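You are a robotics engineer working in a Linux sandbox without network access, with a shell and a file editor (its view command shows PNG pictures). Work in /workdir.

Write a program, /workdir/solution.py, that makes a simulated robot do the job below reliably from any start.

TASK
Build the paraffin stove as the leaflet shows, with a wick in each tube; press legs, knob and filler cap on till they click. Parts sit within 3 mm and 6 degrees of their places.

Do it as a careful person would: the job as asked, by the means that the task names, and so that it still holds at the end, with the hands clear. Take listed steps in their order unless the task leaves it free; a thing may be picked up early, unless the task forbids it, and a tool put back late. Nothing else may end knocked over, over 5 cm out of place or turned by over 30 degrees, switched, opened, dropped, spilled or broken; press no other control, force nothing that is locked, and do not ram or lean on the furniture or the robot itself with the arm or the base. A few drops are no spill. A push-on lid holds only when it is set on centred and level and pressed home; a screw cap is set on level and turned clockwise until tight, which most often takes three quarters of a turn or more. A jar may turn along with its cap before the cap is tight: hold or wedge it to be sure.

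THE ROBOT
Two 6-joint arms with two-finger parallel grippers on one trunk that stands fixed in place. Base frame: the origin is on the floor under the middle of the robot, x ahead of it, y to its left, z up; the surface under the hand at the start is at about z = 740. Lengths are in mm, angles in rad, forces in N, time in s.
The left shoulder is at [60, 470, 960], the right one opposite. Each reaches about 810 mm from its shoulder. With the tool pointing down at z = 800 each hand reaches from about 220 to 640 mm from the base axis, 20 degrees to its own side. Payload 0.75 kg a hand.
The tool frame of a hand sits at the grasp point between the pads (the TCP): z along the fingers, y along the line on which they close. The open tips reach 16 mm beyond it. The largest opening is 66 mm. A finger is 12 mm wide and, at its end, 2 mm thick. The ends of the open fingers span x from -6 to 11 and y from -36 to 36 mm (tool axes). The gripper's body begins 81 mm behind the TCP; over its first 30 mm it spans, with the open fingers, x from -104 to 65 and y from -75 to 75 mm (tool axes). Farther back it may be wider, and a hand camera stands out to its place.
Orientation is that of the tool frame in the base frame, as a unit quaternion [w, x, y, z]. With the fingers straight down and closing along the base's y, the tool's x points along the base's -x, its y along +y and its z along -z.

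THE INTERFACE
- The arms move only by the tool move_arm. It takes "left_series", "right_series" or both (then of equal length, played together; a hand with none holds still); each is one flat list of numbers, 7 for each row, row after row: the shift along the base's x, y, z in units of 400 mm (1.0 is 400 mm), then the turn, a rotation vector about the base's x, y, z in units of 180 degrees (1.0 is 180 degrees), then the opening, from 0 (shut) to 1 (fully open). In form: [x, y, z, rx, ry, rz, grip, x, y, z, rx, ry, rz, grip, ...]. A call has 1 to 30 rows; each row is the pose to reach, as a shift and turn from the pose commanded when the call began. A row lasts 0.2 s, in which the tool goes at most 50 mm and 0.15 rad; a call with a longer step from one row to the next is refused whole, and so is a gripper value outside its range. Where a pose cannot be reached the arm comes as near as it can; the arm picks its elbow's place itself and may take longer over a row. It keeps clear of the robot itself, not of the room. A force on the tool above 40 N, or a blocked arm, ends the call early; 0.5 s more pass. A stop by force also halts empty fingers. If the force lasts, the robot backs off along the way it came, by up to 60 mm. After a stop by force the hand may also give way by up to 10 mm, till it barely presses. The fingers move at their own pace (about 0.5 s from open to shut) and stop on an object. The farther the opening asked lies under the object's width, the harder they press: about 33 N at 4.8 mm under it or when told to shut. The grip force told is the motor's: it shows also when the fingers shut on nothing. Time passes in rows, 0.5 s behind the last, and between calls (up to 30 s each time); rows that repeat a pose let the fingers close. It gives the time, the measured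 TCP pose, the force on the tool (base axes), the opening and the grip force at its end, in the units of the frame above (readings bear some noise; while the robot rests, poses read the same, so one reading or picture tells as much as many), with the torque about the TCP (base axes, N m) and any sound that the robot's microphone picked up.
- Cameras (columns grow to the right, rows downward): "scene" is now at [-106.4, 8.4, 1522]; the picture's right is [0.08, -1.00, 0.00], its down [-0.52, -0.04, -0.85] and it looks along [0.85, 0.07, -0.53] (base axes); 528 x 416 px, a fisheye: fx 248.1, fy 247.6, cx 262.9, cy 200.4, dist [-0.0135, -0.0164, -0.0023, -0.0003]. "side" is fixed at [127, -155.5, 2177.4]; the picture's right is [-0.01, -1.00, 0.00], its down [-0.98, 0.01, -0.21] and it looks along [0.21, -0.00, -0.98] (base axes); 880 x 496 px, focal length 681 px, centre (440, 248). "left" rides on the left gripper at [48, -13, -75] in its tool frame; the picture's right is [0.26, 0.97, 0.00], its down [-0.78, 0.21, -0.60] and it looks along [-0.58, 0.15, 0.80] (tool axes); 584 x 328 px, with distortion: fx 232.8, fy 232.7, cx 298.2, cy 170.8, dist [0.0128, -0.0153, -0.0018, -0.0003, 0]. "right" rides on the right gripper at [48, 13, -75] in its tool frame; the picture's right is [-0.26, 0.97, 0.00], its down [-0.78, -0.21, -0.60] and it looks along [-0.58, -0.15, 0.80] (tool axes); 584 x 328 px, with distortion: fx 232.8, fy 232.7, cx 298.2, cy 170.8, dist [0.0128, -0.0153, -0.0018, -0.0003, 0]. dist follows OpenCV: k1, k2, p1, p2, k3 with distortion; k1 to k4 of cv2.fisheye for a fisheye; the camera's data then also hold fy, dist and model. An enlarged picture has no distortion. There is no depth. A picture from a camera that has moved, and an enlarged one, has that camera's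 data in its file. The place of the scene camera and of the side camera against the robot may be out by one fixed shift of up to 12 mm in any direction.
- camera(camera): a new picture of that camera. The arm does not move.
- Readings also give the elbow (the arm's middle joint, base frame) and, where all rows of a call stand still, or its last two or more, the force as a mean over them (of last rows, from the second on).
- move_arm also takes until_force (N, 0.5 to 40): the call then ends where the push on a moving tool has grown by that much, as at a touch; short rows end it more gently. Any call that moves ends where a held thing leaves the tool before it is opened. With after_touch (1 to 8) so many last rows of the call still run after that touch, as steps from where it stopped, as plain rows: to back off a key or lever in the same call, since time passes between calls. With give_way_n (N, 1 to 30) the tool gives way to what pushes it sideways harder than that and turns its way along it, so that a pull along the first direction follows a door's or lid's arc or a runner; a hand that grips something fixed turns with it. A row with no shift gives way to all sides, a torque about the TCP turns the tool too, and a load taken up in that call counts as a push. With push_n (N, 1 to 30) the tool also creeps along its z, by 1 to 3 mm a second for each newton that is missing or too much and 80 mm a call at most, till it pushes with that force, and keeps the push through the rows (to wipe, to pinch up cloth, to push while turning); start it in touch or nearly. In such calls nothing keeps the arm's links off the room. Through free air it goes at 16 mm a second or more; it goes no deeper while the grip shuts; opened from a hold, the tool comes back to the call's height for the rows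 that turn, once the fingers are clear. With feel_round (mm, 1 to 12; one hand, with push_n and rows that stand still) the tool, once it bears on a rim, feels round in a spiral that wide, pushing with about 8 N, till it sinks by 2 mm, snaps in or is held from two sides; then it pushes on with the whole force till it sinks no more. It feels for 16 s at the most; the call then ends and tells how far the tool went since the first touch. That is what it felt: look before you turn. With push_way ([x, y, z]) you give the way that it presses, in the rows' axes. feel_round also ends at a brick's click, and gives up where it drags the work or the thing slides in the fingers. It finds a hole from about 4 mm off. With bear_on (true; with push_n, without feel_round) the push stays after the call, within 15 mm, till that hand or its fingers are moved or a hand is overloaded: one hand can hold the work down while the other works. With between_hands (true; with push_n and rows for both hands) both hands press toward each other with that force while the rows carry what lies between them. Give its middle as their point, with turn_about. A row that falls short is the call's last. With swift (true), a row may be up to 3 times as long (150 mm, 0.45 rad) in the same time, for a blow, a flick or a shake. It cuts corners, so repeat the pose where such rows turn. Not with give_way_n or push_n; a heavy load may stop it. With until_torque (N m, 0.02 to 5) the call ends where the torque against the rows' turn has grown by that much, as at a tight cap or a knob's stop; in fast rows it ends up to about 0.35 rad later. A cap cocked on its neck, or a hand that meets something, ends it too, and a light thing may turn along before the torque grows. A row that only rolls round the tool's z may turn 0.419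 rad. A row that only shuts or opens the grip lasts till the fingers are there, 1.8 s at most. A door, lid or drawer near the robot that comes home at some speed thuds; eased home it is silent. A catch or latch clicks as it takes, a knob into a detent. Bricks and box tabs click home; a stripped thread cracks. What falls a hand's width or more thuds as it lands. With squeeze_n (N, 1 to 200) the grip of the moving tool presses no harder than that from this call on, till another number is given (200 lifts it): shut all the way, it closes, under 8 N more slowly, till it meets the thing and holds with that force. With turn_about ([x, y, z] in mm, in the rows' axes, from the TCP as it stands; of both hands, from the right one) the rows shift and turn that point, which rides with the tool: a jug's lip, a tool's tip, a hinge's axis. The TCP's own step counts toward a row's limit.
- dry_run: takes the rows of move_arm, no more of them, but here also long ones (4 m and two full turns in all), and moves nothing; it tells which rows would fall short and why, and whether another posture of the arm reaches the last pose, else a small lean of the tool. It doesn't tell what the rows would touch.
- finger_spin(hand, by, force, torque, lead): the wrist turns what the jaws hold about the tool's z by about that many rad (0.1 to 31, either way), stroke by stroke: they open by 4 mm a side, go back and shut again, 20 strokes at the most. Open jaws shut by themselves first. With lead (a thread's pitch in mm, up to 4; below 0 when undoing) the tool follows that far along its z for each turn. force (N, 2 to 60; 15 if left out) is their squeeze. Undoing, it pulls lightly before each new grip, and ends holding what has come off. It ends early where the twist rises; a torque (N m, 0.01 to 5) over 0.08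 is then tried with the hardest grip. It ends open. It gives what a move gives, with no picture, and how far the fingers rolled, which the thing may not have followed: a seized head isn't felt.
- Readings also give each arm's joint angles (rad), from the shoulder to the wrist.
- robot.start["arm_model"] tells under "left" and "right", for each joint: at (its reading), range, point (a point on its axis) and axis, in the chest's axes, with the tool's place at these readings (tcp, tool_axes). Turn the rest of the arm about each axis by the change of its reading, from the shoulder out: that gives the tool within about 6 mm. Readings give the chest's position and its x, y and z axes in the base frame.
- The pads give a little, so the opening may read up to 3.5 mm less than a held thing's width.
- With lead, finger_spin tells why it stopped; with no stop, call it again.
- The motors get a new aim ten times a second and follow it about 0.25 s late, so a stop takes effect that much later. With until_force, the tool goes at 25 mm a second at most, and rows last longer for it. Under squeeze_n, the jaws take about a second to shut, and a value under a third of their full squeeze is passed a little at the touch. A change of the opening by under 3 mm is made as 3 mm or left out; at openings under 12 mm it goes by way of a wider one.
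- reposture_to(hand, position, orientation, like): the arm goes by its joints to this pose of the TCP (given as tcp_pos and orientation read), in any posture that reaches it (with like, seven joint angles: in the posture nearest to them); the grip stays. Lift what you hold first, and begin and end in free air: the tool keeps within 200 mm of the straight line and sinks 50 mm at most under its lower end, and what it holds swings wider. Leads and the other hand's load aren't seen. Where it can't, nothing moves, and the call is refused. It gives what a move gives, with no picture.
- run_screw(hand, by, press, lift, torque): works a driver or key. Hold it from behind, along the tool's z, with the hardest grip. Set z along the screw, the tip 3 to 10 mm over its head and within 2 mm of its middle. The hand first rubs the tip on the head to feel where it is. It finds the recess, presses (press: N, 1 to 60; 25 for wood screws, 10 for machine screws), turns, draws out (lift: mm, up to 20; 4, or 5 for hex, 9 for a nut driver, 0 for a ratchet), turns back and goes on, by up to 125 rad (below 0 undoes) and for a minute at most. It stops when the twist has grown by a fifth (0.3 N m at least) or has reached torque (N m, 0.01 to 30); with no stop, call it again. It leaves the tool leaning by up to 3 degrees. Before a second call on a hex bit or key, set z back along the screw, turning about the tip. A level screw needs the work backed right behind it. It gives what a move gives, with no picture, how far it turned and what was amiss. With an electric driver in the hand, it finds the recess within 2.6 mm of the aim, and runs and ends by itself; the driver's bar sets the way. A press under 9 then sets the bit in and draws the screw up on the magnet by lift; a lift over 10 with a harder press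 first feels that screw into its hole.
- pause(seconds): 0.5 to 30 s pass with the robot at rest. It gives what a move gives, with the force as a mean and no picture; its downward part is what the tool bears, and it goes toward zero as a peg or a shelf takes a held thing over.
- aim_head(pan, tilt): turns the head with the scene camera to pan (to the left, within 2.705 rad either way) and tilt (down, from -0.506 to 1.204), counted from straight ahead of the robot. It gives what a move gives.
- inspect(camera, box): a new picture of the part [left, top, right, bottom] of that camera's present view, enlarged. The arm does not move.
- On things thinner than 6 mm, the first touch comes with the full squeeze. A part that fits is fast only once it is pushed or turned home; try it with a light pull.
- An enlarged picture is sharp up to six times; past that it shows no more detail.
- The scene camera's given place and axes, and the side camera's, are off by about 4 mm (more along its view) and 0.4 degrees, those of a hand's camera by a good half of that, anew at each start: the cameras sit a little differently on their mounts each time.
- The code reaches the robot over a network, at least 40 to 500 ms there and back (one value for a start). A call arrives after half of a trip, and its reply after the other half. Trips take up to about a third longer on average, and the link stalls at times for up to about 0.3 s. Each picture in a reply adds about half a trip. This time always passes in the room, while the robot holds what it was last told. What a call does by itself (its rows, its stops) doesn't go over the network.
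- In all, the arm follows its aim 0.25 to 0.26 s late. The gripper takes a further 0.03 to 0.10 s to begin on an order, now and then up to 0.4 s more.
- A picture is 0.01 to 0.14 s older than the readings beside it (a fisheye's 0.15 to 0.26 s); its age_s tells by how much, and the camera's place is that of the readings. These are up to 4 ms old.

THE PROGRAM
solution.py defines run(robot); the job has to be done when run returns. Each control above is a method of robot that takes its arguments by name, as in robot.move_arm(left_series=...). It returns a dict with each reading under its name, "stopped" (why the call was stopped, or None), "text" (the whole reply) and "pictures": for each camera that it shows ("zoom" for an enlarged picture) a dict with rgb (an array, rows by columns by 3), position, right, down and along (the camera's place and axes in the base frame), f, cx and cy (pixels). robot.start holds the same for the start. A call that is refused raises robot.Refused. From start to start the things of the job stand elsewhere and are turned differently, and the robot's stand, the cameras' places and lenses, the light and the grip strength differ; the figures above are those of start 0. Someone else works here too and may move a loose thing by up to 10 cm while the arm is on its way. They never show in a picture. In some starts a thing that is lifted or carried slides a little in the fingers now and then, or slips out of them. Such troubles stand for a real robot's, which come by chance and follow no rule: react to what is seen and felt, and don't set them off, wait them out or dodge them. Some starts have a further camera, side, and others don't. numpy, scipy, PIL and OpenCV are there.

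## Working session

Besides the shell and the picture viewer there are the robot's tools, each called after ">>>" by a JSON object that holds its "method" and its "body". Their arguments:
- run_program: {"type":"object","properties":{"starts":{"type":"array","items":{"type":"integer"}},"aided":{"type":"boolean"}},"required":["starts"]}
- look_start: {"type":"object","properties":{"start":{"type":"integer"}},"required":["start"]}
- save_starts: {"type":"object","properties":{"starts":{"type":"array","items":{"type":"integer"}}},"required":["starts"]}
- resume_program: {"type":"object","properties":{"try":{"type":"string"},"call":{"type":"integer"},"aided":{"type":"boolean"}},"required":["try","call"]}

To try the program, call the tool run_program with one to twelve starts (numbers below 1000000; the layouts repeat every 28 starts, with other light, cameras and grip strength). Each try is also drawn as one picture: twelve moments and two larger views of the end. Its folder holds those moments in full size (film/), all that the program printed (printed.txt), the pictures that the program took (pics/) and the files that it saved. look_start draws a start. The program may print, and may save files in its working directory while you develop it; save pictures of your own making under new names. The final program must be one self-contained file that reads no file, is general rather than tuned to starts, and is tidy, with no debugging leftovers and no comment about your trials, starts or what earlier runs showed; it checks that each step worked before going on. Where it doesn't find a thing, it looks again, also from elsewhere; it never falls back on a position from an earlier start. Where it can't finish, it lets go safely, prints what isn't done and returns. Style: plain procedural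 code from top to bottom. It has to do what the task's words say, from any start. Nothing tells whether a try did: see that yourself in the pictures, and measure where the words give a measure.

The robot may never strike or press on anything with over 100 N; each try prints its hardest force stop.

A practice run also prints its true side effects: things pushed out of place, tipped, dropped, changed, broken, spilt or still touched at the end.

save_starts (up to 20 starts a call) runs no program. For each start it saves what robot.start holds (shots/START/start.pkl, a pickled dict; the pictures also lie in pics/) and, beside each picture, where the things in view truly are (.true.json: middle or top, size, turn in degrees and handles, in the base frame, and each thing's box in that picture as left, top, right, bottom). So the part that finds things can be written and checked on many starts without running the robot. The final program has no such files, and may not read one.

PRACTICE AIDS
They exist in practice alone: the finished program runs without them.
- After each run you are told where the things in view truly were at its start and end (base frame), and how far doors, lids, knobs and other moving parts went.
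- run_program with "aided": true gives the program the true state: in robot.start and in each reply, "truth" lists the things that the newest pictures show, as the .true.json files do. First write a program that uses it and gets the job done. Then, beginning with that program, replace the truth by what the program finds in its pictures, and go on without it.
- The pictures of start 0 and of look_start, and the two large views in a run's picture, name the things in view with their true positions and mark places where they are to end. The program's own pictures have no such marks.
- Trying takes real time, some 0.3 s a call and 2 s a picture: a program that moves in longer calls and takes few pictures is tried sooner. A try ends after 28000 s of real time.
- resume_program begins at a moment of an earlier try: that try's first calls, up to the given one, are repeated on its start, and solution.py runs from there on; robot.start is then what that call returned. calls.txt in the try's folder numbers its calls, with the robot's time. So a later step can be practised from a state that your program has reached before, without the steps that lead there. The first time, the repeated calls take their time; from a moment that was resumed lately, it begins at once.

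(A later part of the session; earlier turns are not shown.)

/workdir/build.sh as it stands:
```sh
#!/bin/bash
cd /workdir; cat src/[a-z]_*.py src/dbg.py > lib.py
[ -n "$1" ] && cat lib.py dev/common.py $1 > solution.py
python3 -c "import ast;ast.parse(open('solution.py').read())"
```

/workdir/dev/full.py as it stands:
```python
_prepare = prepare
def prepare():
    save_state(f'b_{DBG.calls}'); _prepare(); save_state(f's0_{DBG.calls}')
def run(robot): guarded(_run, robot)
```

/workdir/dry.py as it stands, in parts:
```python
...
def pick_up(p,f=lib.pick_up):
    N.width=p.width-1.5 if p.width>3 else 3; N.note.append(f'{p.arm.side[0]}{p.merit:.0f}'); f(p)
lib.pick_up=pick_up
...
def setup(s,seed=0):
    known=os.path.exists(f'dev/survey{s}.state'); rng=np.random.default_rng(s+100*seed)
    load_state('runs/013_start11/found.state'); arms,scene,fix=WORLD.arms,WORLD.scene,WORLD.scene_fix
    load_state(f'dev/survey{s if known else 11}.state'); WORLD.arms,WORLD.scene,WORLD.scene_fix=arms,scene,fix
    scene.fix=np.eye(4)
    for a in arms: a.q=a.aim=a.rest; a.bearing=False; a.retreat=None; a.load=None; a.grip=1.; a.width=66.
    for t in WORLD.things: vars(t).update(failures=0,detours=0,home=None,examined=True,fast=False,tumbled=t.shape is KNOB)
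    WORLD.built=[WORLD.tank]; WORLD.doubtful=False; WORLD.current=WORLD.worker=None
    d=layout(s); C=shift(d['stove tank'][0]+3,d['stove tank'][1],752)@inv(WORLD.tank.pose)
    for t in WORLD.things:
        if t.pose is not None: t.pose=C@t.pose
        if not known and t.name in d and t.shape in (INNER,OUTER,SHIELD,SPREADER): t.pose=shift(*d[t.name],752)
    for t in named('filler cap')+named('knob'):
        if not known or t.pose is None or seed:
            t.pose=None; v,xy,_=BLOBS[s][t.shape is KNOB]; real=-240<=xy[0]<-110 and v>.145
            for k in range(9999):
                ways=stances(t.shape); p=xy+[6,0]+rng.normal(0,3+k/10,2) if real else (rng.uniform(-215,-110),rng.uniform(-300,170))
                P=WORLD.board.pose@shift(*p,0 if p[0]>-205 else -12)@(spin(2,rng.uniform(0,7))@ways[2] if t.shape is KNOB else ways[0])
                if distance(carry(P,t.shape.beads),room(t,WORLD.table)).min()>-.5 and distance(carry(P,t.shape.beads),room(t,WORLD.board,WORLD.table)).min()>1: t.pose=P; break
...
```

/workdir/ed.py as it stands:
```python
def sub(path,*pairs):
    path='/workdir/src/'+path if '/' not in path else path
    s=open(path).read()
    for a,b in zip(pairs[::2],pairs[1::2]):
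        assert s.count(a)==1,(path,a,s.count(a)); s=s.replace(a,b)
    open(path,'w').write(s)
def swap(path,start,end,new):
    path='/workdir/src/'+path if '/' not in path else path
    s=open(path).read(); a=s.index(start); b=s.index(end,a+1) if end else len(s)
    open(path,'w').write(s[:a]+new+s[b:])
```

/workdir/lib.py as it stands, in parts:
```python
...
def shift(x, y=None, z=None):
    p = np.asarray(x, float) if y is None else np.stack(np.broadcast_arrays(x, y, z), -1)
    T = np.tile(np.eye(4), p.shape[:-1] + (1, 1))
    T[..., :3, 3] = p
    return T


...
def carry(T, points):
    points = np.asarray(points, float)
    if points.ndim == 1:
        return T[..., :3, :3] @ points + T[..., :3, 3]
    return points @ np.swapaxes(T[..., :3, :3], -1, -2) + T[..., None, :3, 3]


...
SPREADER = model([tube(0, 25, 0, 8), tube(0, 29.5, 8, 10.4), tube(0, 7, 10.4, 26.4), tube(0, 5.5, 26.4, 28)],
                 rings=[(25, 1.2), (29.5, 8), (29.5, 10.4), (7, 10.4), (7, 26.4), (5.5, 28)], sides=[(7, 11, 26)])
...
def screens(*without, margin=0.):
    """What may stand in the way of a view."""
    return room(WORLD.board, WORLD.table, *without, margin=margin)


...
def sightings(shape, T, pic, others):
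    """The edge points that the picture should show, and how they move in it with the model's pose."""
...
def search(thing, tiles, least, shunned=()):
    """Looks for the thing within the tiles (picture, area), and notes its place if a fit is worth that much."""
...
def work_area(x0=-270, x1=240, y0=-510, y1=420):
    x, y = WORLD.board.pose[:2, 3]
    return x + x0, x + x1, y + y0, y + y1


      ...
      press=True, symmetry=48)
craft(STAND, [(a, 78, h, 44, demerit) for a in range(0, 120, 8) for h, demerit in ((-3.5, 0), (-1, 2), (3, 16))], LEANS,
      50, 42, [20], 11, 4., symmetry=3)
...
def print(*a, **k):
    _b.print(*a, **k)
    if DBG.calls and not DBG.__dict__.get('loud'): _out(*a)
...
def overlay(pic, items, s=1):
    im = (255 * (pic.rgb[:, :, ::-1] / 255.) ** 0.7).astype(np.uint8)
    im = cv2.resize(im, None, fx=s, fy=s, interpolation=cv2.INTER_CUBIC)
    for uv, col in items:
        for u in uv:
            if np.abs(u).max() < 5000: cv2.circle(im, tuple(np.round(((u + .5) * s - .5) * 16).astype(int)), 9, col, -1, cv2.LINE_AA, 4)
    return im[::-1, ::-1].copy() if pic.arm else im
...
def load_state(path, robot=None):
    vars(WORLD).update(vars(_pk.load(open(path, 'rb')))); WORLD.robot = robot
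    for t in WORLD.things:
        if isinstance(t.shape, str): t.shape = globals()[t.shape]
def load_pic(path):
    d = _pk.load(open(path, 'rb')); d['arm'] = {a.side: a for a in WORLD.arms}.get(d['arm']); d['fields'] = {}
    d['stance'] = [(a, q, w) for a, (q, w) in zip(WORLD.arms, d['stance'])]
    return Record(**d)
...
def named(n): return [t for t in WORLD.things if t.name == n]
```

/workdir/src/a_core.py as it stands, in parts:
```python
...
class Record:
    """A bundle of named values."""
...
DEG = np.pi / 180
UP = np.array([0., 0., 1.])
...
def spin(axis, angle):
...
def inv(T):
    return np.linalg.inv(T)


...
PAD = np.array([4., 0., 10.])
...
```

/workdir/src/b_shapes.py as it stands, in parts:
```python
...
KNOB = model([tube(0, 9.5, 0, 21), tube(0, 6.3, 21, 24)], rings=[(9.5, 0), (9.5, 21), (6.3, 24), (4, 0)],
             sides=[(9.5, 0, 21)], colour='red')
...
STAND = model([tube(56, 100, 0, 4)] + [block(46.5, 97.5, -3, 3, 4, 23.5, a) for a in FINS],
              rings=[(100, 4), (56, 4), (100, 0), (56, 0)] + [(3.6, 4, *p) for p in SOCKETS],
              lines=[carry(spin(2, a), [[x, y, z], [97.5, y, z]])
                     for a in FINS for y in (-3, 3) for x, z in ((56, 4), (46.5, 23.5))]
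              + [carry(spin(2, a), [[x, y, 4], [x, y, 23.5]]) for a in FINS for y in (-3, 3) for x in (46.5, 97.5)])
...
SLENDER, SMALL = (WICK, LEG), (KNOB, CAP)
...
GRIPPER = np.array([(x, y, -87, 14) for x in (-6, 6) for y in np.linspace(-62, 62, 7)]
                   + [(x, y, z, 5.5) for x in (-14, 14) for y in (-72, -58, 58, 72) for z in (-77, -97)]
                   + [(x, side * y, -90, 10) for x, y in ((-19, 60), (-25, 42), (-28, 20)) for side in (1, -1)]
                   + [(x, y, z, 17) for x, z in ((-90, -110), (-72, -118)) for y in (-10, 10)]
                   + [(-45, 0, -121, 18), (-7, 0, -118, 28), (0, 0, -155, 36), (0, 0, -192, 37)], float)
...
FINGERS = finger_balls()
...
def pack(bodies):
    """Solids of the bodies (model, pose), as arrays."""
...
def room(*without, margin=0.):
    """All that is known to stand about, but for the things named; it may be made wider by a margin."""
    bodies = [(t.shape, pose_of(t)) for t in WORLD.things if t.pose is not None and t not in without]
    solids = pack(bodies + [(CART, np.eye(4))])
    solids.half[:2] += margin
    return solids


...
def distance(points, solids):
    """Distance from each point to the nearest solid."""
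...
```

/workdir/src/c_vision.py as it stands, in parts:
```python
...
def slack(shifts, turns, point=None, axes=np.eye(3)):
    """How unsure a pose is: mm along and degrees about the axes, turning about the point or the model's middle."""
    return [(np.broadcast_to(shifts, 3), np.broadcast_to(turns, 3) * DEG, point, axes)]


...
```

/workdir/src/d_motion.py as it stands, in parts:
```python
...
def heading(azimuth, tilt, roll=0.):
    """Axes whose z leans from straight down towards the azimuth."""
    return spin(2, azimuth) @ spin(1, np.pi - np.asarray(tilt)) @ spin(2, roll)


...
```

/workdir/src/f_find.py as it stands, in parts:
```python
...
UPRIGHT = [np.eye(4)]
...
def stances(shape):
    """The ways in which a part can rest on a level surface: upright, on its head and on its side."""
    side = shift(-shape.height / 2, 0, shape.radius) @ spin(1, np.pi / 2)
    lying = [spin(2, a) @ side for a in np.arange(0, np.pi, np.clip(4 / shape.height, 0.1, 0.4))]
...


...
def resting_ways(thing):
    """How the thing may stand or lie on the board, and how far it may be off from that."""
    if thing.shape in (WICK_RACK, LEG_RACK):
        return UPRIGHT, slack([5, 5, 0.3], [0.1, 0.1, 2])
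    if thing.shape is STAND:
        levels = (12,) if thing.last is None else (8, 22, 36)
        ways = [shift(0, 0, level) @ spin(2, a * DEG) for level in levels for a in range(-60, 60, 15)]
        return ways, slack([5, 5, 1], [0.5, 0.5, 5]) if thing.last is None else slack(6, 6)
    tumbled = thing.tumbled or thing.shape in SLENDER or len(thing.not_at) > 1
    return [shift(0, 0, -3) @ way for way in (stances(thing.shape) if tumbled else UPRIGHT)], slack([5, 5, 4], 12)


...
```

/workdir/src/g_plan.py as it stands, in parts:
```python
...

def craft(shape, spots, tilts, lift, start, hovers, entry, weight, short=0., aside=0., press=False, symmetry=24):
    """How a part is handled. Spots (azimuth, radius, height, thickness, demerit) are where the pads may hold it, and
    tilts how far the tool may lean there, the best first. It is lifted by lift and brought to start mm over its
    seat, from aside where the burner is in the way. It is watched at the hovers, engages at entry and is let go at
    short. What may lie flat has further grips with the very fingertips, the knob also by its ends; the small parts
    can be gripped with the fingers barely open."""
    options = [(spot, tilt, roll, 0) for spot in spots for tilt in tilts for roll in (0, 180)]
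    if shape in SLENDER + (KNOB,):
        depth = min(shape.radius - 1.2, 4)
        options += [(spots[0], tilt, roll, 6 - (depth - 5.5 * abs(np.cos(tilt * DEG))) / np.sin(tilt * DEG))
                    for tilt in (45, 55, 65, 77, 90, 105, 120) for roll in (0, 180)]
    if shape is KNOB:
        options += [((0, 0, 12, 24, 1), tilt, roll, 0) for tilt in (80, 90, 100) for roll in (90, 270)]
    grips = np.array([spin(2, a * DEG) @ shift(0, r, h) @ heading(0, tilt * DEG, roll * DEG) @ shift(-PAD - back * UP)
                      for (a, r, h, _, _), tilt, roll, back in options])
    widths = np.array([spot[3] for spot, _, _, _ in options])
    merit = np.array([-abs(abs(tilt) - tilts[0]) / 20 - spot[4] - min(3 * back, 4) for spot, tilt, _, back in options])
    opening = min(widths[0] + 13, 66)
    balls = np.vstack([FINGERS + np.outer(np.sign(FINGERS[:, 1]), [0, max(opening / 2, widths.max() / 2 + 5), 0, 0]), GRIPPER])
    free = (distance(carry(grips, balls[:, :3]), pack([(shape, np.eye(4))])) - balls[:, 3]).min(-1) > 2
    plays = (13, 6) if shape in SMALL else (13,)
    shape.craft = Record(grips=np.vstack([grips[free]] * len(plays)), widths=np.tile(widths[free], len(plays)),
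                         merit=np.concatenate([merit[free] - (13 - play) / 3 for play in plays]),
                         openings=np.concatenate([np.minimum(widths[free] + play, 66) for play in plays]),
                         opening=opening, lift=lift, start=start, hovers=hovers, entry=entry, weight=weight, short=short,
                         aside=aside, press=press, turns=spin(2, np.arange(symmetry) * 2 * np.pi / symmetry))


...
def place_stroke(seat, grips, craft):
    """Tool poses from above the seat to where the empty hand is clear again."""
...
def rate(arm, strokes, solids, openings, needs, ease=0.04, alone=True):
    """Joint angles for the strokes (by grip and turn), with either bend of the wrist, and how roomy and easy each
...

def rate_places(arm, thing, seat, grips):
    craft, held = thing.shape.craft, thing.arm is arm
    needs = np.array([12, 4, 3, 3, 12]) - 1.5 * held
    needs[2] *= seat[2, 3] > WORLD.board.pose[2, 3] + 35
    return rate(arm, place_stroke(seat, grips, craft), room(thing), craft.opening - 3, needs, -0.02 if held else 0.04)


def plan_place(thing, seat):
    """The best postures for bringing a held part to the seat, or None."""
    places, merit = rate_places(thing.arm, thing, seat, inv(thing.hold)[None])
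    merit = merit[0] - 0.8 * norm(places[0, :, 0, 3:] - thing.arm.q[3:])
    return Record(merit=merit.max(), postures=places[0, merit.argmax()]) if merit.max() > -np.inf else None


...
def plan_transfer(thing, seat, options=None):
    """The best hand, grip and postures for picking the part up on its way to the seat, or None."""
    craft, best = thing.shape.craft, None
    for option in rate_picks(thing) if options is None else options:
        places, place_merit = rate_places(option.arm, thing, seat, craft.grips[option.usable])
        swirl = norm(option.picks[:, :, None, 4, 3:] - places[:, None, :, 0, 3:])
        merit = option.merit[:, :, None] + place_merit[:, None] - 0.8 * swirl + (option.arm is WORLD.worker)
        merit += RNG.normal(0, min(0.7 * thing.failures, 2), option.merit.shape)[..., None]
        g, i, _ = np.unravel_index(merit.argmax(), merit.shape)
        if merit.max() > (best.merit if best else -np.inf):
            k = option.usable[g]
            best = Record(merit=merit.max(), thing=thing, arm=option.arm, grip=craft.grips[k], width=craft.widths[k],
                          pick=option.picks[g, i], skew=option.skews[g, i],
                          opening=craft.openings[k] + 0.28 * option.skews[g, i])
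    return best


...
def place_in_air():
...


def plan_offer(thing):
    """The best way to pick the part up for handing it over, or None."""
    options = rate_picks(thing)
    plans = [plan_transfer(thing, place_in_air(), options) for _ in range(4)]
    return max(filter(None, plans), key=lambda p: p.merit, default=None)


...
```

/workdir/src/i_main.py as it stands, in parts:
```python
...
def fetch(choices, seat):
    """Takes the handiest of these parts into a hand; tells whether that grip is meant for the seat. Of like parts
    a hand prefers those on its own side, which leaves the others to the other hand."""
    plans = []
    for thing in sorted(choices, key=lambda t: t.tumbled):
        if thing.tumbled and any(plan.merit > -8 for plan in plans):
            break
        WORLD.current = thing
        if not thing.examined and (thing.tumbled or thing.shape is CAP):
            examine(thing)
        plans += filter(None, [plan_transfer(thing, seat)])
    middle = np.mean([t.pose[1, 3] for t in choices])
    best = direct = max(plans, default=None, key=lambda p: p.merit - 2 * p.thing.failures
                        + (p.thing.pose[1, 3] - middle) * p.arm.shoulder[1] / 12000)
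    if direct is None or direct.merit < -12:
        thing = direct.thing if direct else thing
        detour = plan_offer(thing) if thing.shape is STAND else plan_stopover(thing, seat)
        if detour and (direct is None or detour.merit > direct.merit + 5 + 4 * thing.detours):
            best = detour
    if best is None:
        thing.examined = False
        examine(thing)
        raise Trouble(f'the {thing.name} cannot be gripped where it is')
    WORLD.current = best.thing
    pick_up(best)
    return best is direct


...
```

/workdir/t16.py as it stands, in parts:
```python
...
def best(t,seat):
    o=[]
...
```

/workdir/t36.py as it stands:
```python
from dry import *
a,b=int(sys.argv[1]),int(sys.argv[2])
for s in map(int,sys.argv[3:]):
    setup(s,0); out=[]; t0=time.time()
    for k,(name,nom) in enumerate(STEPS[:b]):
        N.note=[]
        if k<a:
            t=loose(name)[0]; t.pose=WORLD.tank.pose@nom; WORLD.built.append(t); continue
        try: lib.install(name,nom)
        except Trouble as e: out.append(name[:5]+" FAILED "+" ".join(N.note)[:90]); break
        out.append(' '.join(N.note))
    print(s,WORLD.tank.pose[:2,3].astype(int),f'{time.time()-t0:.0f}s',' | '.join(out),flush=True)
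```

```bash
cd /workdir && sed -i 's/for h, demerit in ((-3.5, 0), (-1, 2), (3, 16))/for h, demerit in ((-3.5, -2), (-1, 0), (3, 14))/' src/g_plan.py && ./build.sh dev/full.py && cat > /tmp/t.py <<'EOF'
import sys; sys.path.insert(0,'/workdir')
from lib import *
import lib
d='runs/012_start21/'; load_state('dev/survey21.state'); tiles=[];k=0
for x0,x1 in (-270,-50),(-50,240):
    for y0,y1 in (-510,-200),(-200,110),(110,420):
        p=load_pic(d+f'tile{k}.pic'); p.fix=np.eye(4); tiles.append((p,work_area(x0,x1,y0,y1)));k+=1
t=named('flame spreader')[0]
for k in named('knob')+named('filler cap'): k.pose=None
j=lib.judge
def judge(sh,s): r=j(sh,s); print('judge',r,s.score,s.count,s.seen[0].share,carry(s.pose,sh.middle)); return r
lib.judge=judge
print(search(t,tiles,0.35))
p=tiles[1][0]; s=sightings(SPREADER,shift(266,-156.6,752),p,screens(t)); cv2.imwrite('pics/a.png',overlay(p,[(s.uv,(0,255,0))]))
EOF
python3 /tmp/t.py | cut -c1-130
```

```text
[0]   fit1 SPREADER [12] sc 0.00 n 0 [0. 0. 0.] [0. 0. 0.]
[0]   fit2 SPREADER [11] sc 0.13 n 66 [2.82 1.11 1.11] [1.37 2.21 0.01]
judge 0.11487274400133589 0.1287967129711948 66 0.45517241379310347 [294.8  193.72 767.99]
[0]   fit3 SPREADER [11] sc 0.26 n 59 [7.26 0.75 3.09] [ 5.44 -6.86  0.06]
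judge 0.23047905390201642 0.2617304510412729 59 0.4068965517241379 [299.24 215.36 769.96]
[0]   fit4 SPREADER [9] sc 0.77 n 90 [ 6.05 -0.9  -0.85] [ -0.88 -22.22  -0.2 ]
judge 0.7058999167685324 0.7686465760368464 90 0.6081081081081081 [ 266.3  -156.6   766.02]
judge 0.7058999167685324 0.7686465760368464 90 0.6081081081081081 [ 266.3  -156.6   766.02]
True
```

View /workdir/pics/a.png

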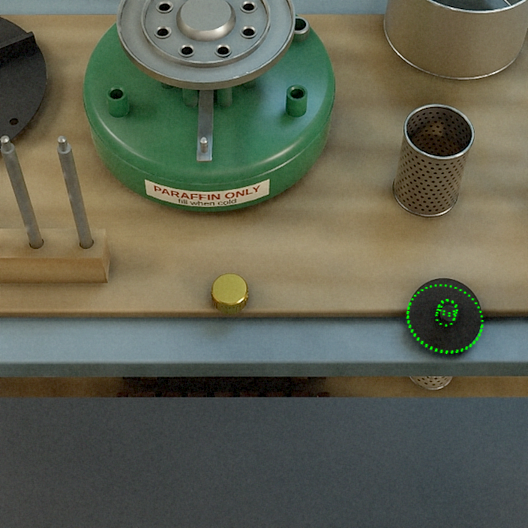

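```bash
cd /workdir && python3 - <<'EOF'
from ed import *
sub('src/f_find.py', '''    return [shift(0, 0, -3) @ way for way in (stances(thing.shape) if tumbled else UPRIGHT)], slack([5, 5, 4], 12)
''', '''    ways = [shift(0, 0, -3) @ way for way in (stances(thing.shape) if tumbled else UPRIGHT)]
    return ways, slack([5, 5, 4], 18 if thing.shape.height < 30 else 12)
''')
sub('dry.py', "N.note.append(f'{p.arm.side[0]}{p.merit:.0f}')", "N.note.append(f'{p.arm.side[0]}{p.merit:.0f}'+(f'(t{np.arccos(-p.grip[2,2])/DEG:.0f}{\"u\" if p.grip[2,0]>0 else \"d\"}h{carry(p.grip, PAD)[2]:.0f})' if os.environ.get('V') else ''))",
 "vars(t).update(failures=0,", "vars(t).update(missed=False,failures=0,")
EOF
./build.sh dev/full.py; export V=1; (python3 t36.py 17 18 $(seq 0 13) > /tmp/a.txt 2>&1 & python3 t36.py 17 18 $(seq 14 27) > /tmp/b.txt 2>&1; wait); cat /tmp/a.txt /tmp/b.txt | cut -c1-150; cat t33.py
```

```text
0 [ 485 -171] 10s l-5 r-5 HANDED
1 [535   6] 4s l-12
2 [ 485 -109] 4s l-2 r-12 HANDED
3 [ 486 -113] 4s l-0 r-11 HANDED
4 [489 -55] 5s l-0 r-8 HANDED
5 [487  55] 4s l-7
6 [493 -55] 8s l-4 r-5 HANDED
7 [483 -70] 4s l-0 r-11 HANDED
8 [493  27] 4s l-8
9 [491 -34] 4s l-11
10 [495 -64] 5s l-2 r-10 HANDED
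11 [483 -20] 5s l-9
12 [488 -63] 3s l-0 r-11 HANDED
13 [537 -22] 7s pot s FAILED l-2 [trying again: the pot stand cannot be handed over] [trying again: the pot stand canno
14 [532  42] 4s l-9
15 [533 -20] 9s l-4 r-6 HANDED
16 [525 -55] 6s l-4 r-8 HANDED
17 [488 -71] 5s l-2 r-9 HANDED
18 [545  42] 4s l-11
19 [483  45] 4s l-7
20 [533 -20] 4s l-0 r-9 HANDED
21 [492  35] 5s l-8
22 [493 -99] 4s l-0 r-9 HANDED
23 [482  28] 4s l-7
24 [531  -2] 7s l-2 r-11 HANDED
25 [497 -71] 4s l-0 r-9 HANDED
26 [533 -20] 4s l-1 r-11 HANDED
27 [489  44] 3s l-6
import sys,time; from lib import *; import lib
DBG.quiet=True
def limit(arm,q,t,w):
    c,r=arm_balls(arm,q,w); o=[]
    for u in WORLD.things:
        if u is t or u.pose is None: continue
        d=distance(c,pack([(u.shape,u.pose)]))-r; o.append((round(float(d.min()),1),u.name,int(d.argmin())))
    return sorted(o)[0]
def why(k,seat,n=6):
    craft=k.shape.craft
    for o in rate_picks(k):
        pm=rate_places(o.arm,k,seat,craft.grips[o.usable])[1].max(1)
        for g in np.argsort(-o.merit.max(1))[:n]:
            i=o.merit[g].argmax(); u=o.usable[g]; q=o.picks[g,i]; G=craft.grips[u]
            print(o.arm.side,f'{o.merit[g,i]:.1f} own {craft.merit[u]:.1f} place {pm[g]:.1f} t{np.arccos(-G[2,2])/DEG:.0f} w{craft.widths[u]}/{craft.openings[u]} sk{o.skews[g,i]}',tool_pose(o.arm,q[2])[:3,2],f'st{stretch(q).max():.0f}',q[2,3:5],*[limit(o.arm,x,k,craft.openings[u]) for x in q])
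if __name__=='__main__':
    load_state('runs/025_start20/s1_199.state')
    log,fits,truth=lib._pk.load(open('runs/025_start20/log.pkl','rb'))
    F={f['n']:f for f in fits}
    k=named('knob')[0]; P0=k.pose
    refit(k,[load_pic(f'runs/025_start20/p203.pic')]); 
    for a in WORLD.arms: a.q=a.rest
    seat=WORLD.tank.pose@STEPS[1][1]
    why(k,seat); print([ (t.name,t.pose[:3,3].round()) for t in WORLD.things if 'rack' in t.name])
    load_state('runs/025_start0/s1_136.state')
    log,fits,truth=lib._pk.load(open('runs/025_start0/log.pkl','rb')); F={f['n']:f for f in fits}
    k=named('knob')[0]; k.pose=F[91]['pose']; print(k.pose); why(k,WORLD.tank.pose@STEPS[1][1],10)Traceback (most recent call last):
  File "<stdin>", line 6, in <module>
  File "/workdir/ed.py", line 3, in sub
    s=open(path).read()
      ~~~~^^^^^^
FileNotFoundError: [Errno 2] No such file or directory: '/workdir/src/dry.py'
```

```bash
cd /workdir && cat > /tmp/e1.py <<'EOF'
from ed import *
sub('/workdir/dry.py', "N.note.append(f'{p.arm.side[0]}{p.merit:.0f}')", "N.note.append(f'{p.arm.side[0]}{p.merit:.0f}'+(f'(t{np.arccos(-p.grip[2,2])/DEG:.0f}{\"u\" if p.grip[2,0]>0 else \"d\"}h{carry(p.grip, PAD)[2]:.0f})' if os.environ.get('V') else ''))",
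 "vars(t).update(failures=0,", "vars(t).update(missed=False,failures=0,")
swap('src/g_plan.py', 'def craft(shape', 'LEANS = ',
'''def grips_on(shape, spots, tilts):
    """Grips (tool pose, thickness, merit) at the spots (azimuth, radius, height, thickness, demerit), with the tool
    leaning by the tilts, of which the first is best. What may lie flat has further grips with the very fingertips,
    the knob also by its ends, and the pot stand by its faces."""
    options = [(spot, (0, tilt, roll), 0) for spot in spots for tilt in tilts for roll in (0, 180)]
    if shape in SLENDER + (KNOB,):
        depth = min(shape.radius - 1.2, 4)
        options += [(spots[0], (0, tilt, roll), 6 - (depth - 5.5 * abs(np.cos(tilt * DEG))) / np.sin(tilt * DEG))
                    for tilt in (45, 55, 65, 77, 90, 105, 120) for roll in (0, 180)]
    if shape is KNOB:
        options += [((0, 0, 12, 24, 1), (0, tilt, roll), 0) for tilt in (80, 90, 100) for roll in (90, 270)]
    if shape is STAND:
        options += [((a, 84, 2, 4, -4.5), (way, 90, roll), 0)
                    for a in range(0, 120, 8) for way in (-115, -90, -65) for roll in (90, 270)]
    return [(spin(2, a * DEG) @ shift(0, r, h) @ heading(*np.radians(angles)) @ shift(-PAD - back * UP), thickness,
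             -abs(abs(angles[1]) - tilts[0]) / 20 - demerit - min(3 * back, 4))
            for (a, r, h, thickness, demerit), angles, back in options]


def craft(shape, spots, tilts, lift, start, hovers, entry, weight, short=0., aside=0., press=False, symmetry=24):
    """How a part is handled. It is lifted by lift and brought to start mm over its seat, from aside where the burner
    is in the way. It is watched at the hovers, engages at entry and is let go at short. The small parts can also be
    gripped with the fingers barely open."""
    solids, options = pack([(shape, np.eye(4))]), []
    for grip, thickness, merit in grips_on(shape, spots, tilts):
        opened = FINGERS + np.outer(np.sign(FINGERS[:, 1]), [0, min(thickness + 13, 66) / 2, 0, 0])
        balls = np.vstack([opened, GRIPPER])
        if (distance(carry(grip, balls[:, :3]), solids) - balls[:, 3]).min() > 2:
            options += [(grip, thickness, merit - (13 - play) / 3, min(thickness + play, 66))
                        for play in ((13, 6) if shape in SMALL else (13,))]
    grips, widths, merit, openings = map(np.array, zip(*options))
    shape.craft = Record(grips=grips, widths=widths, merit=merit, openings=openings, lift=lift, start=start,
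                         hovers=hovers, entry=entry, weight=weight, short=short, aside=aside, press=press,
                         turns=spin(2, np.arange(symmetry) * 2 * np.pi / symmetry))


''')
sub('src/g_plan.py', 'def rate_places(arm, thing, seat, grips):', 'def rate_places(arm, thing, seat, grips, widths):',
'''    return rate(arm, place_stroke(seat, grips, craft), room(thing), craft.opening - 3, needs, -0.02 if held else 0.04)
''', '''    openings = np.minimum(widths + 10, 63)[:, None]
    return rate(arm, place_stroke(seat, grips, craft), room(thing), openings, needs, -0.02 if held else 0.04)
''',
'rate_places(thing.arm, thing, seat, inv(thing.hold)[None])', 'rate_places(thing.arm, thing, seat, inv(thing.hold)[None], np.array([thing.arm.width + 1]))',
'rate_places(option.arm, thing, seat, craft.grips[option.usable])', 'rate_places(option.arm, thing, seat, craft.grips[option.usable], craft.widths[option.usable])')
EOF
python3 /tmp/e1.py; grep -n "craft.opening\b" src/*.py t*.py dry.py; sed -i 's/craft.grips\[o.usable\])\[1\]/craft.grips[o.usable],craft.widths[o.usable])[1]/' t33.py
./build.sh dev/full.py; export V=1; (python3 t36.py 17 18 $(seq 0 13) > /tmp/a.txt 2>&1 & python3 t36.py 17 18 $(seq 14 27) > /tmp/b.txt 2>&1; wait); cat /tmp/a.txt /tmp/b.txt | cut -c1-150
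```

```text
t21.py:9:        if able.any(): c[able]=np.stack([clearance(arm,q[able][:,i],room(t),width=craft.opening,alone=True) for i in range(5)],-1)
t22.py:12:    print(f'{np.arccos(-G[2,2])/DEG:.0f}{"u" if G[2,0]>0 else "d"}',S[i,2,:3,2],S[i,2,:3,1],reachable(q),limit(arm,q,t,craft.opening))
t30.py:18:    c=np.full(able.shape+(5,),-99.); c[able]=np.stack([clearance(arm,q[able][:,i],room(k),width=craft.opening,alone=True) for i in range(5)],-1)
t30.py:22:        print(arm.side,f'{np.arccos(-G[2,2])/DEG:.0f}{"u" if G[2,0]>0 else "d"}',craft.widths[i[0]],strokes[i[0],i[1],2,:3,2],c[i].round(),limit(arm,q[i][w],k,craft.opening))
0 [ 485 -171] 14s l-5(t28uh-1) r-0(t90dh2) HANDED
1 [535   6] 3s l-12(t40uh-1)
2 [ 485 -109] 3s l-0(t0dh-1) r-1(t90dh2) HANDED
3 [ 486 -113] 6s l-0(t0dh-1) r-2(t90dh2) HANDED
4 [489 -55] 8s l-1(t15uh-1) r-0(t90dh2) HANDED
5 [487  55] 4s l-7(t15uh-1)
6 [493 -55] 6s l-2(t0dh-1) r-2(t90dh2) HANDED
7 [483 -70] 22s l-7(t40uh-1) r-1(t90dh2) HANDED
8 [493  27] 3s l-8(t28uh-1)
9 [491 -34] 4s l-11(t40uh-1)
10 [495 -64] 10s l-1(t0dh-1) r-1(t90dh2) HANDED
11 [483 -20] 5s l-9(t40uh-1)
12 [488 -63] 5s l-2(t0dh-1) r-1(t90dh2) HANDED
13 [537 -22] 8s l-2(t15uh-1) r-0(t90dh2) HANDED
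14 [532  42] 4s l-9(t40uh-1)
15 [533 -20] 16s l-4(t40uh-1) r-0(t90dh2) HANDED
16 [525 -55] 10s l-4(t28uh-1) r-0(t90dh2) HANDED
17 [488 -71] 6s l-2(t0uh-1) r-0(t90uh2) HANDED
18 [545  42] 3s l-11(t40uh-1)
19 [483  45] 4s l-7(t15uh-1)
20 [533 -20] 7s l0(t0dh-1) r-0(t90dh2) HANDED
21 [492  35] 5s l-8(t28uh-1)
22 [493 -99] 6s l-2(t0uh-1) r-1(t90uh2) HANDED
23 [482  28] 5s l-7(t28uh-1)
24 [531  -2] 8s l-0(t0dh-1) r-2(t90dh2) HANDED
25 [497 -71] 17s l-4(t40uh-1) r-0(t90uh2) HANDED
26 [533 -20] 5s l-1(t0uh-1) r-1(t90uh2) HANDED
27 [489  44] 4s l-6(t28uh-1)
```

```bash
cd /workdir && python3 - <<'EOF'
from ed import *
sub('src/g_plan.py', "place_in_air(), options) for _ in range(4)]", "place_in_air(), options) for _ in range(10)]")
sub('src/i_main.py', "    if direct is None or direct.merit < -12:\n", "    if direct is None or direct.merit < (-8.5 if thing.shape is STAND else -12):\n")
EOF
./build.sh dev/full.py; export V=1; (N=18 python3 dry.py 2 > /tmp/a.txt 2>&1 & N=18 python3 dry.py 9 > /tmp/b.txt 2>&1; wait); cat /tmp/a.txt /tmp/b.txt | cut -c1-700
```

```text
2 [-203  -24] [-183 -108] 187s hops 140 plays 219 fi:r-2(t20uh11) kn:r-5(t45uh18) wi:r-2(t50dh73) wi:r-4(t50dh73) wi:r-6(t50dh73) wi:l-3(t60uh73) wi:l-7(t60dh73) wi:l-1(t60dh73) wi:l-4(t70dh73) wi:l-1(t60dh73) in:r0(t50uh66) ou:r-2(t28dh79) wi:r-2(t15uh81) fl:r1(t30uh21) le:r-2(t40dh161) le:r-0(t60uh161) le:r1(t50uh161) po:l-0(t0dh-1) r-1(t90uh2) HANDED
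9 [-124 -168] [-183   47] 188s hops 137 plays 217 fi:r-9(t40dh14) kn:r-4(t75dh14) wi:l-4(t50dh73) wi:l-2(t60uh73) wi:l-4(t50dh73) wi:l-1(t60dh73) wi:l-2(t60uh73) wi:l-1(t50dh73) wi:l-2(t60dh73) wi:l-1(t50dh73) in:r-0(t50uh66) ou:r-3(t40dh79) wi:r-4(t40dh81) fl:r-0(t40dh21) le:r-5(t50dh161) le:l-0(t60dh161) le:r-0(t50dh161) po:l-0(t0dh-1) r-1(t90uh2) HANDED
```

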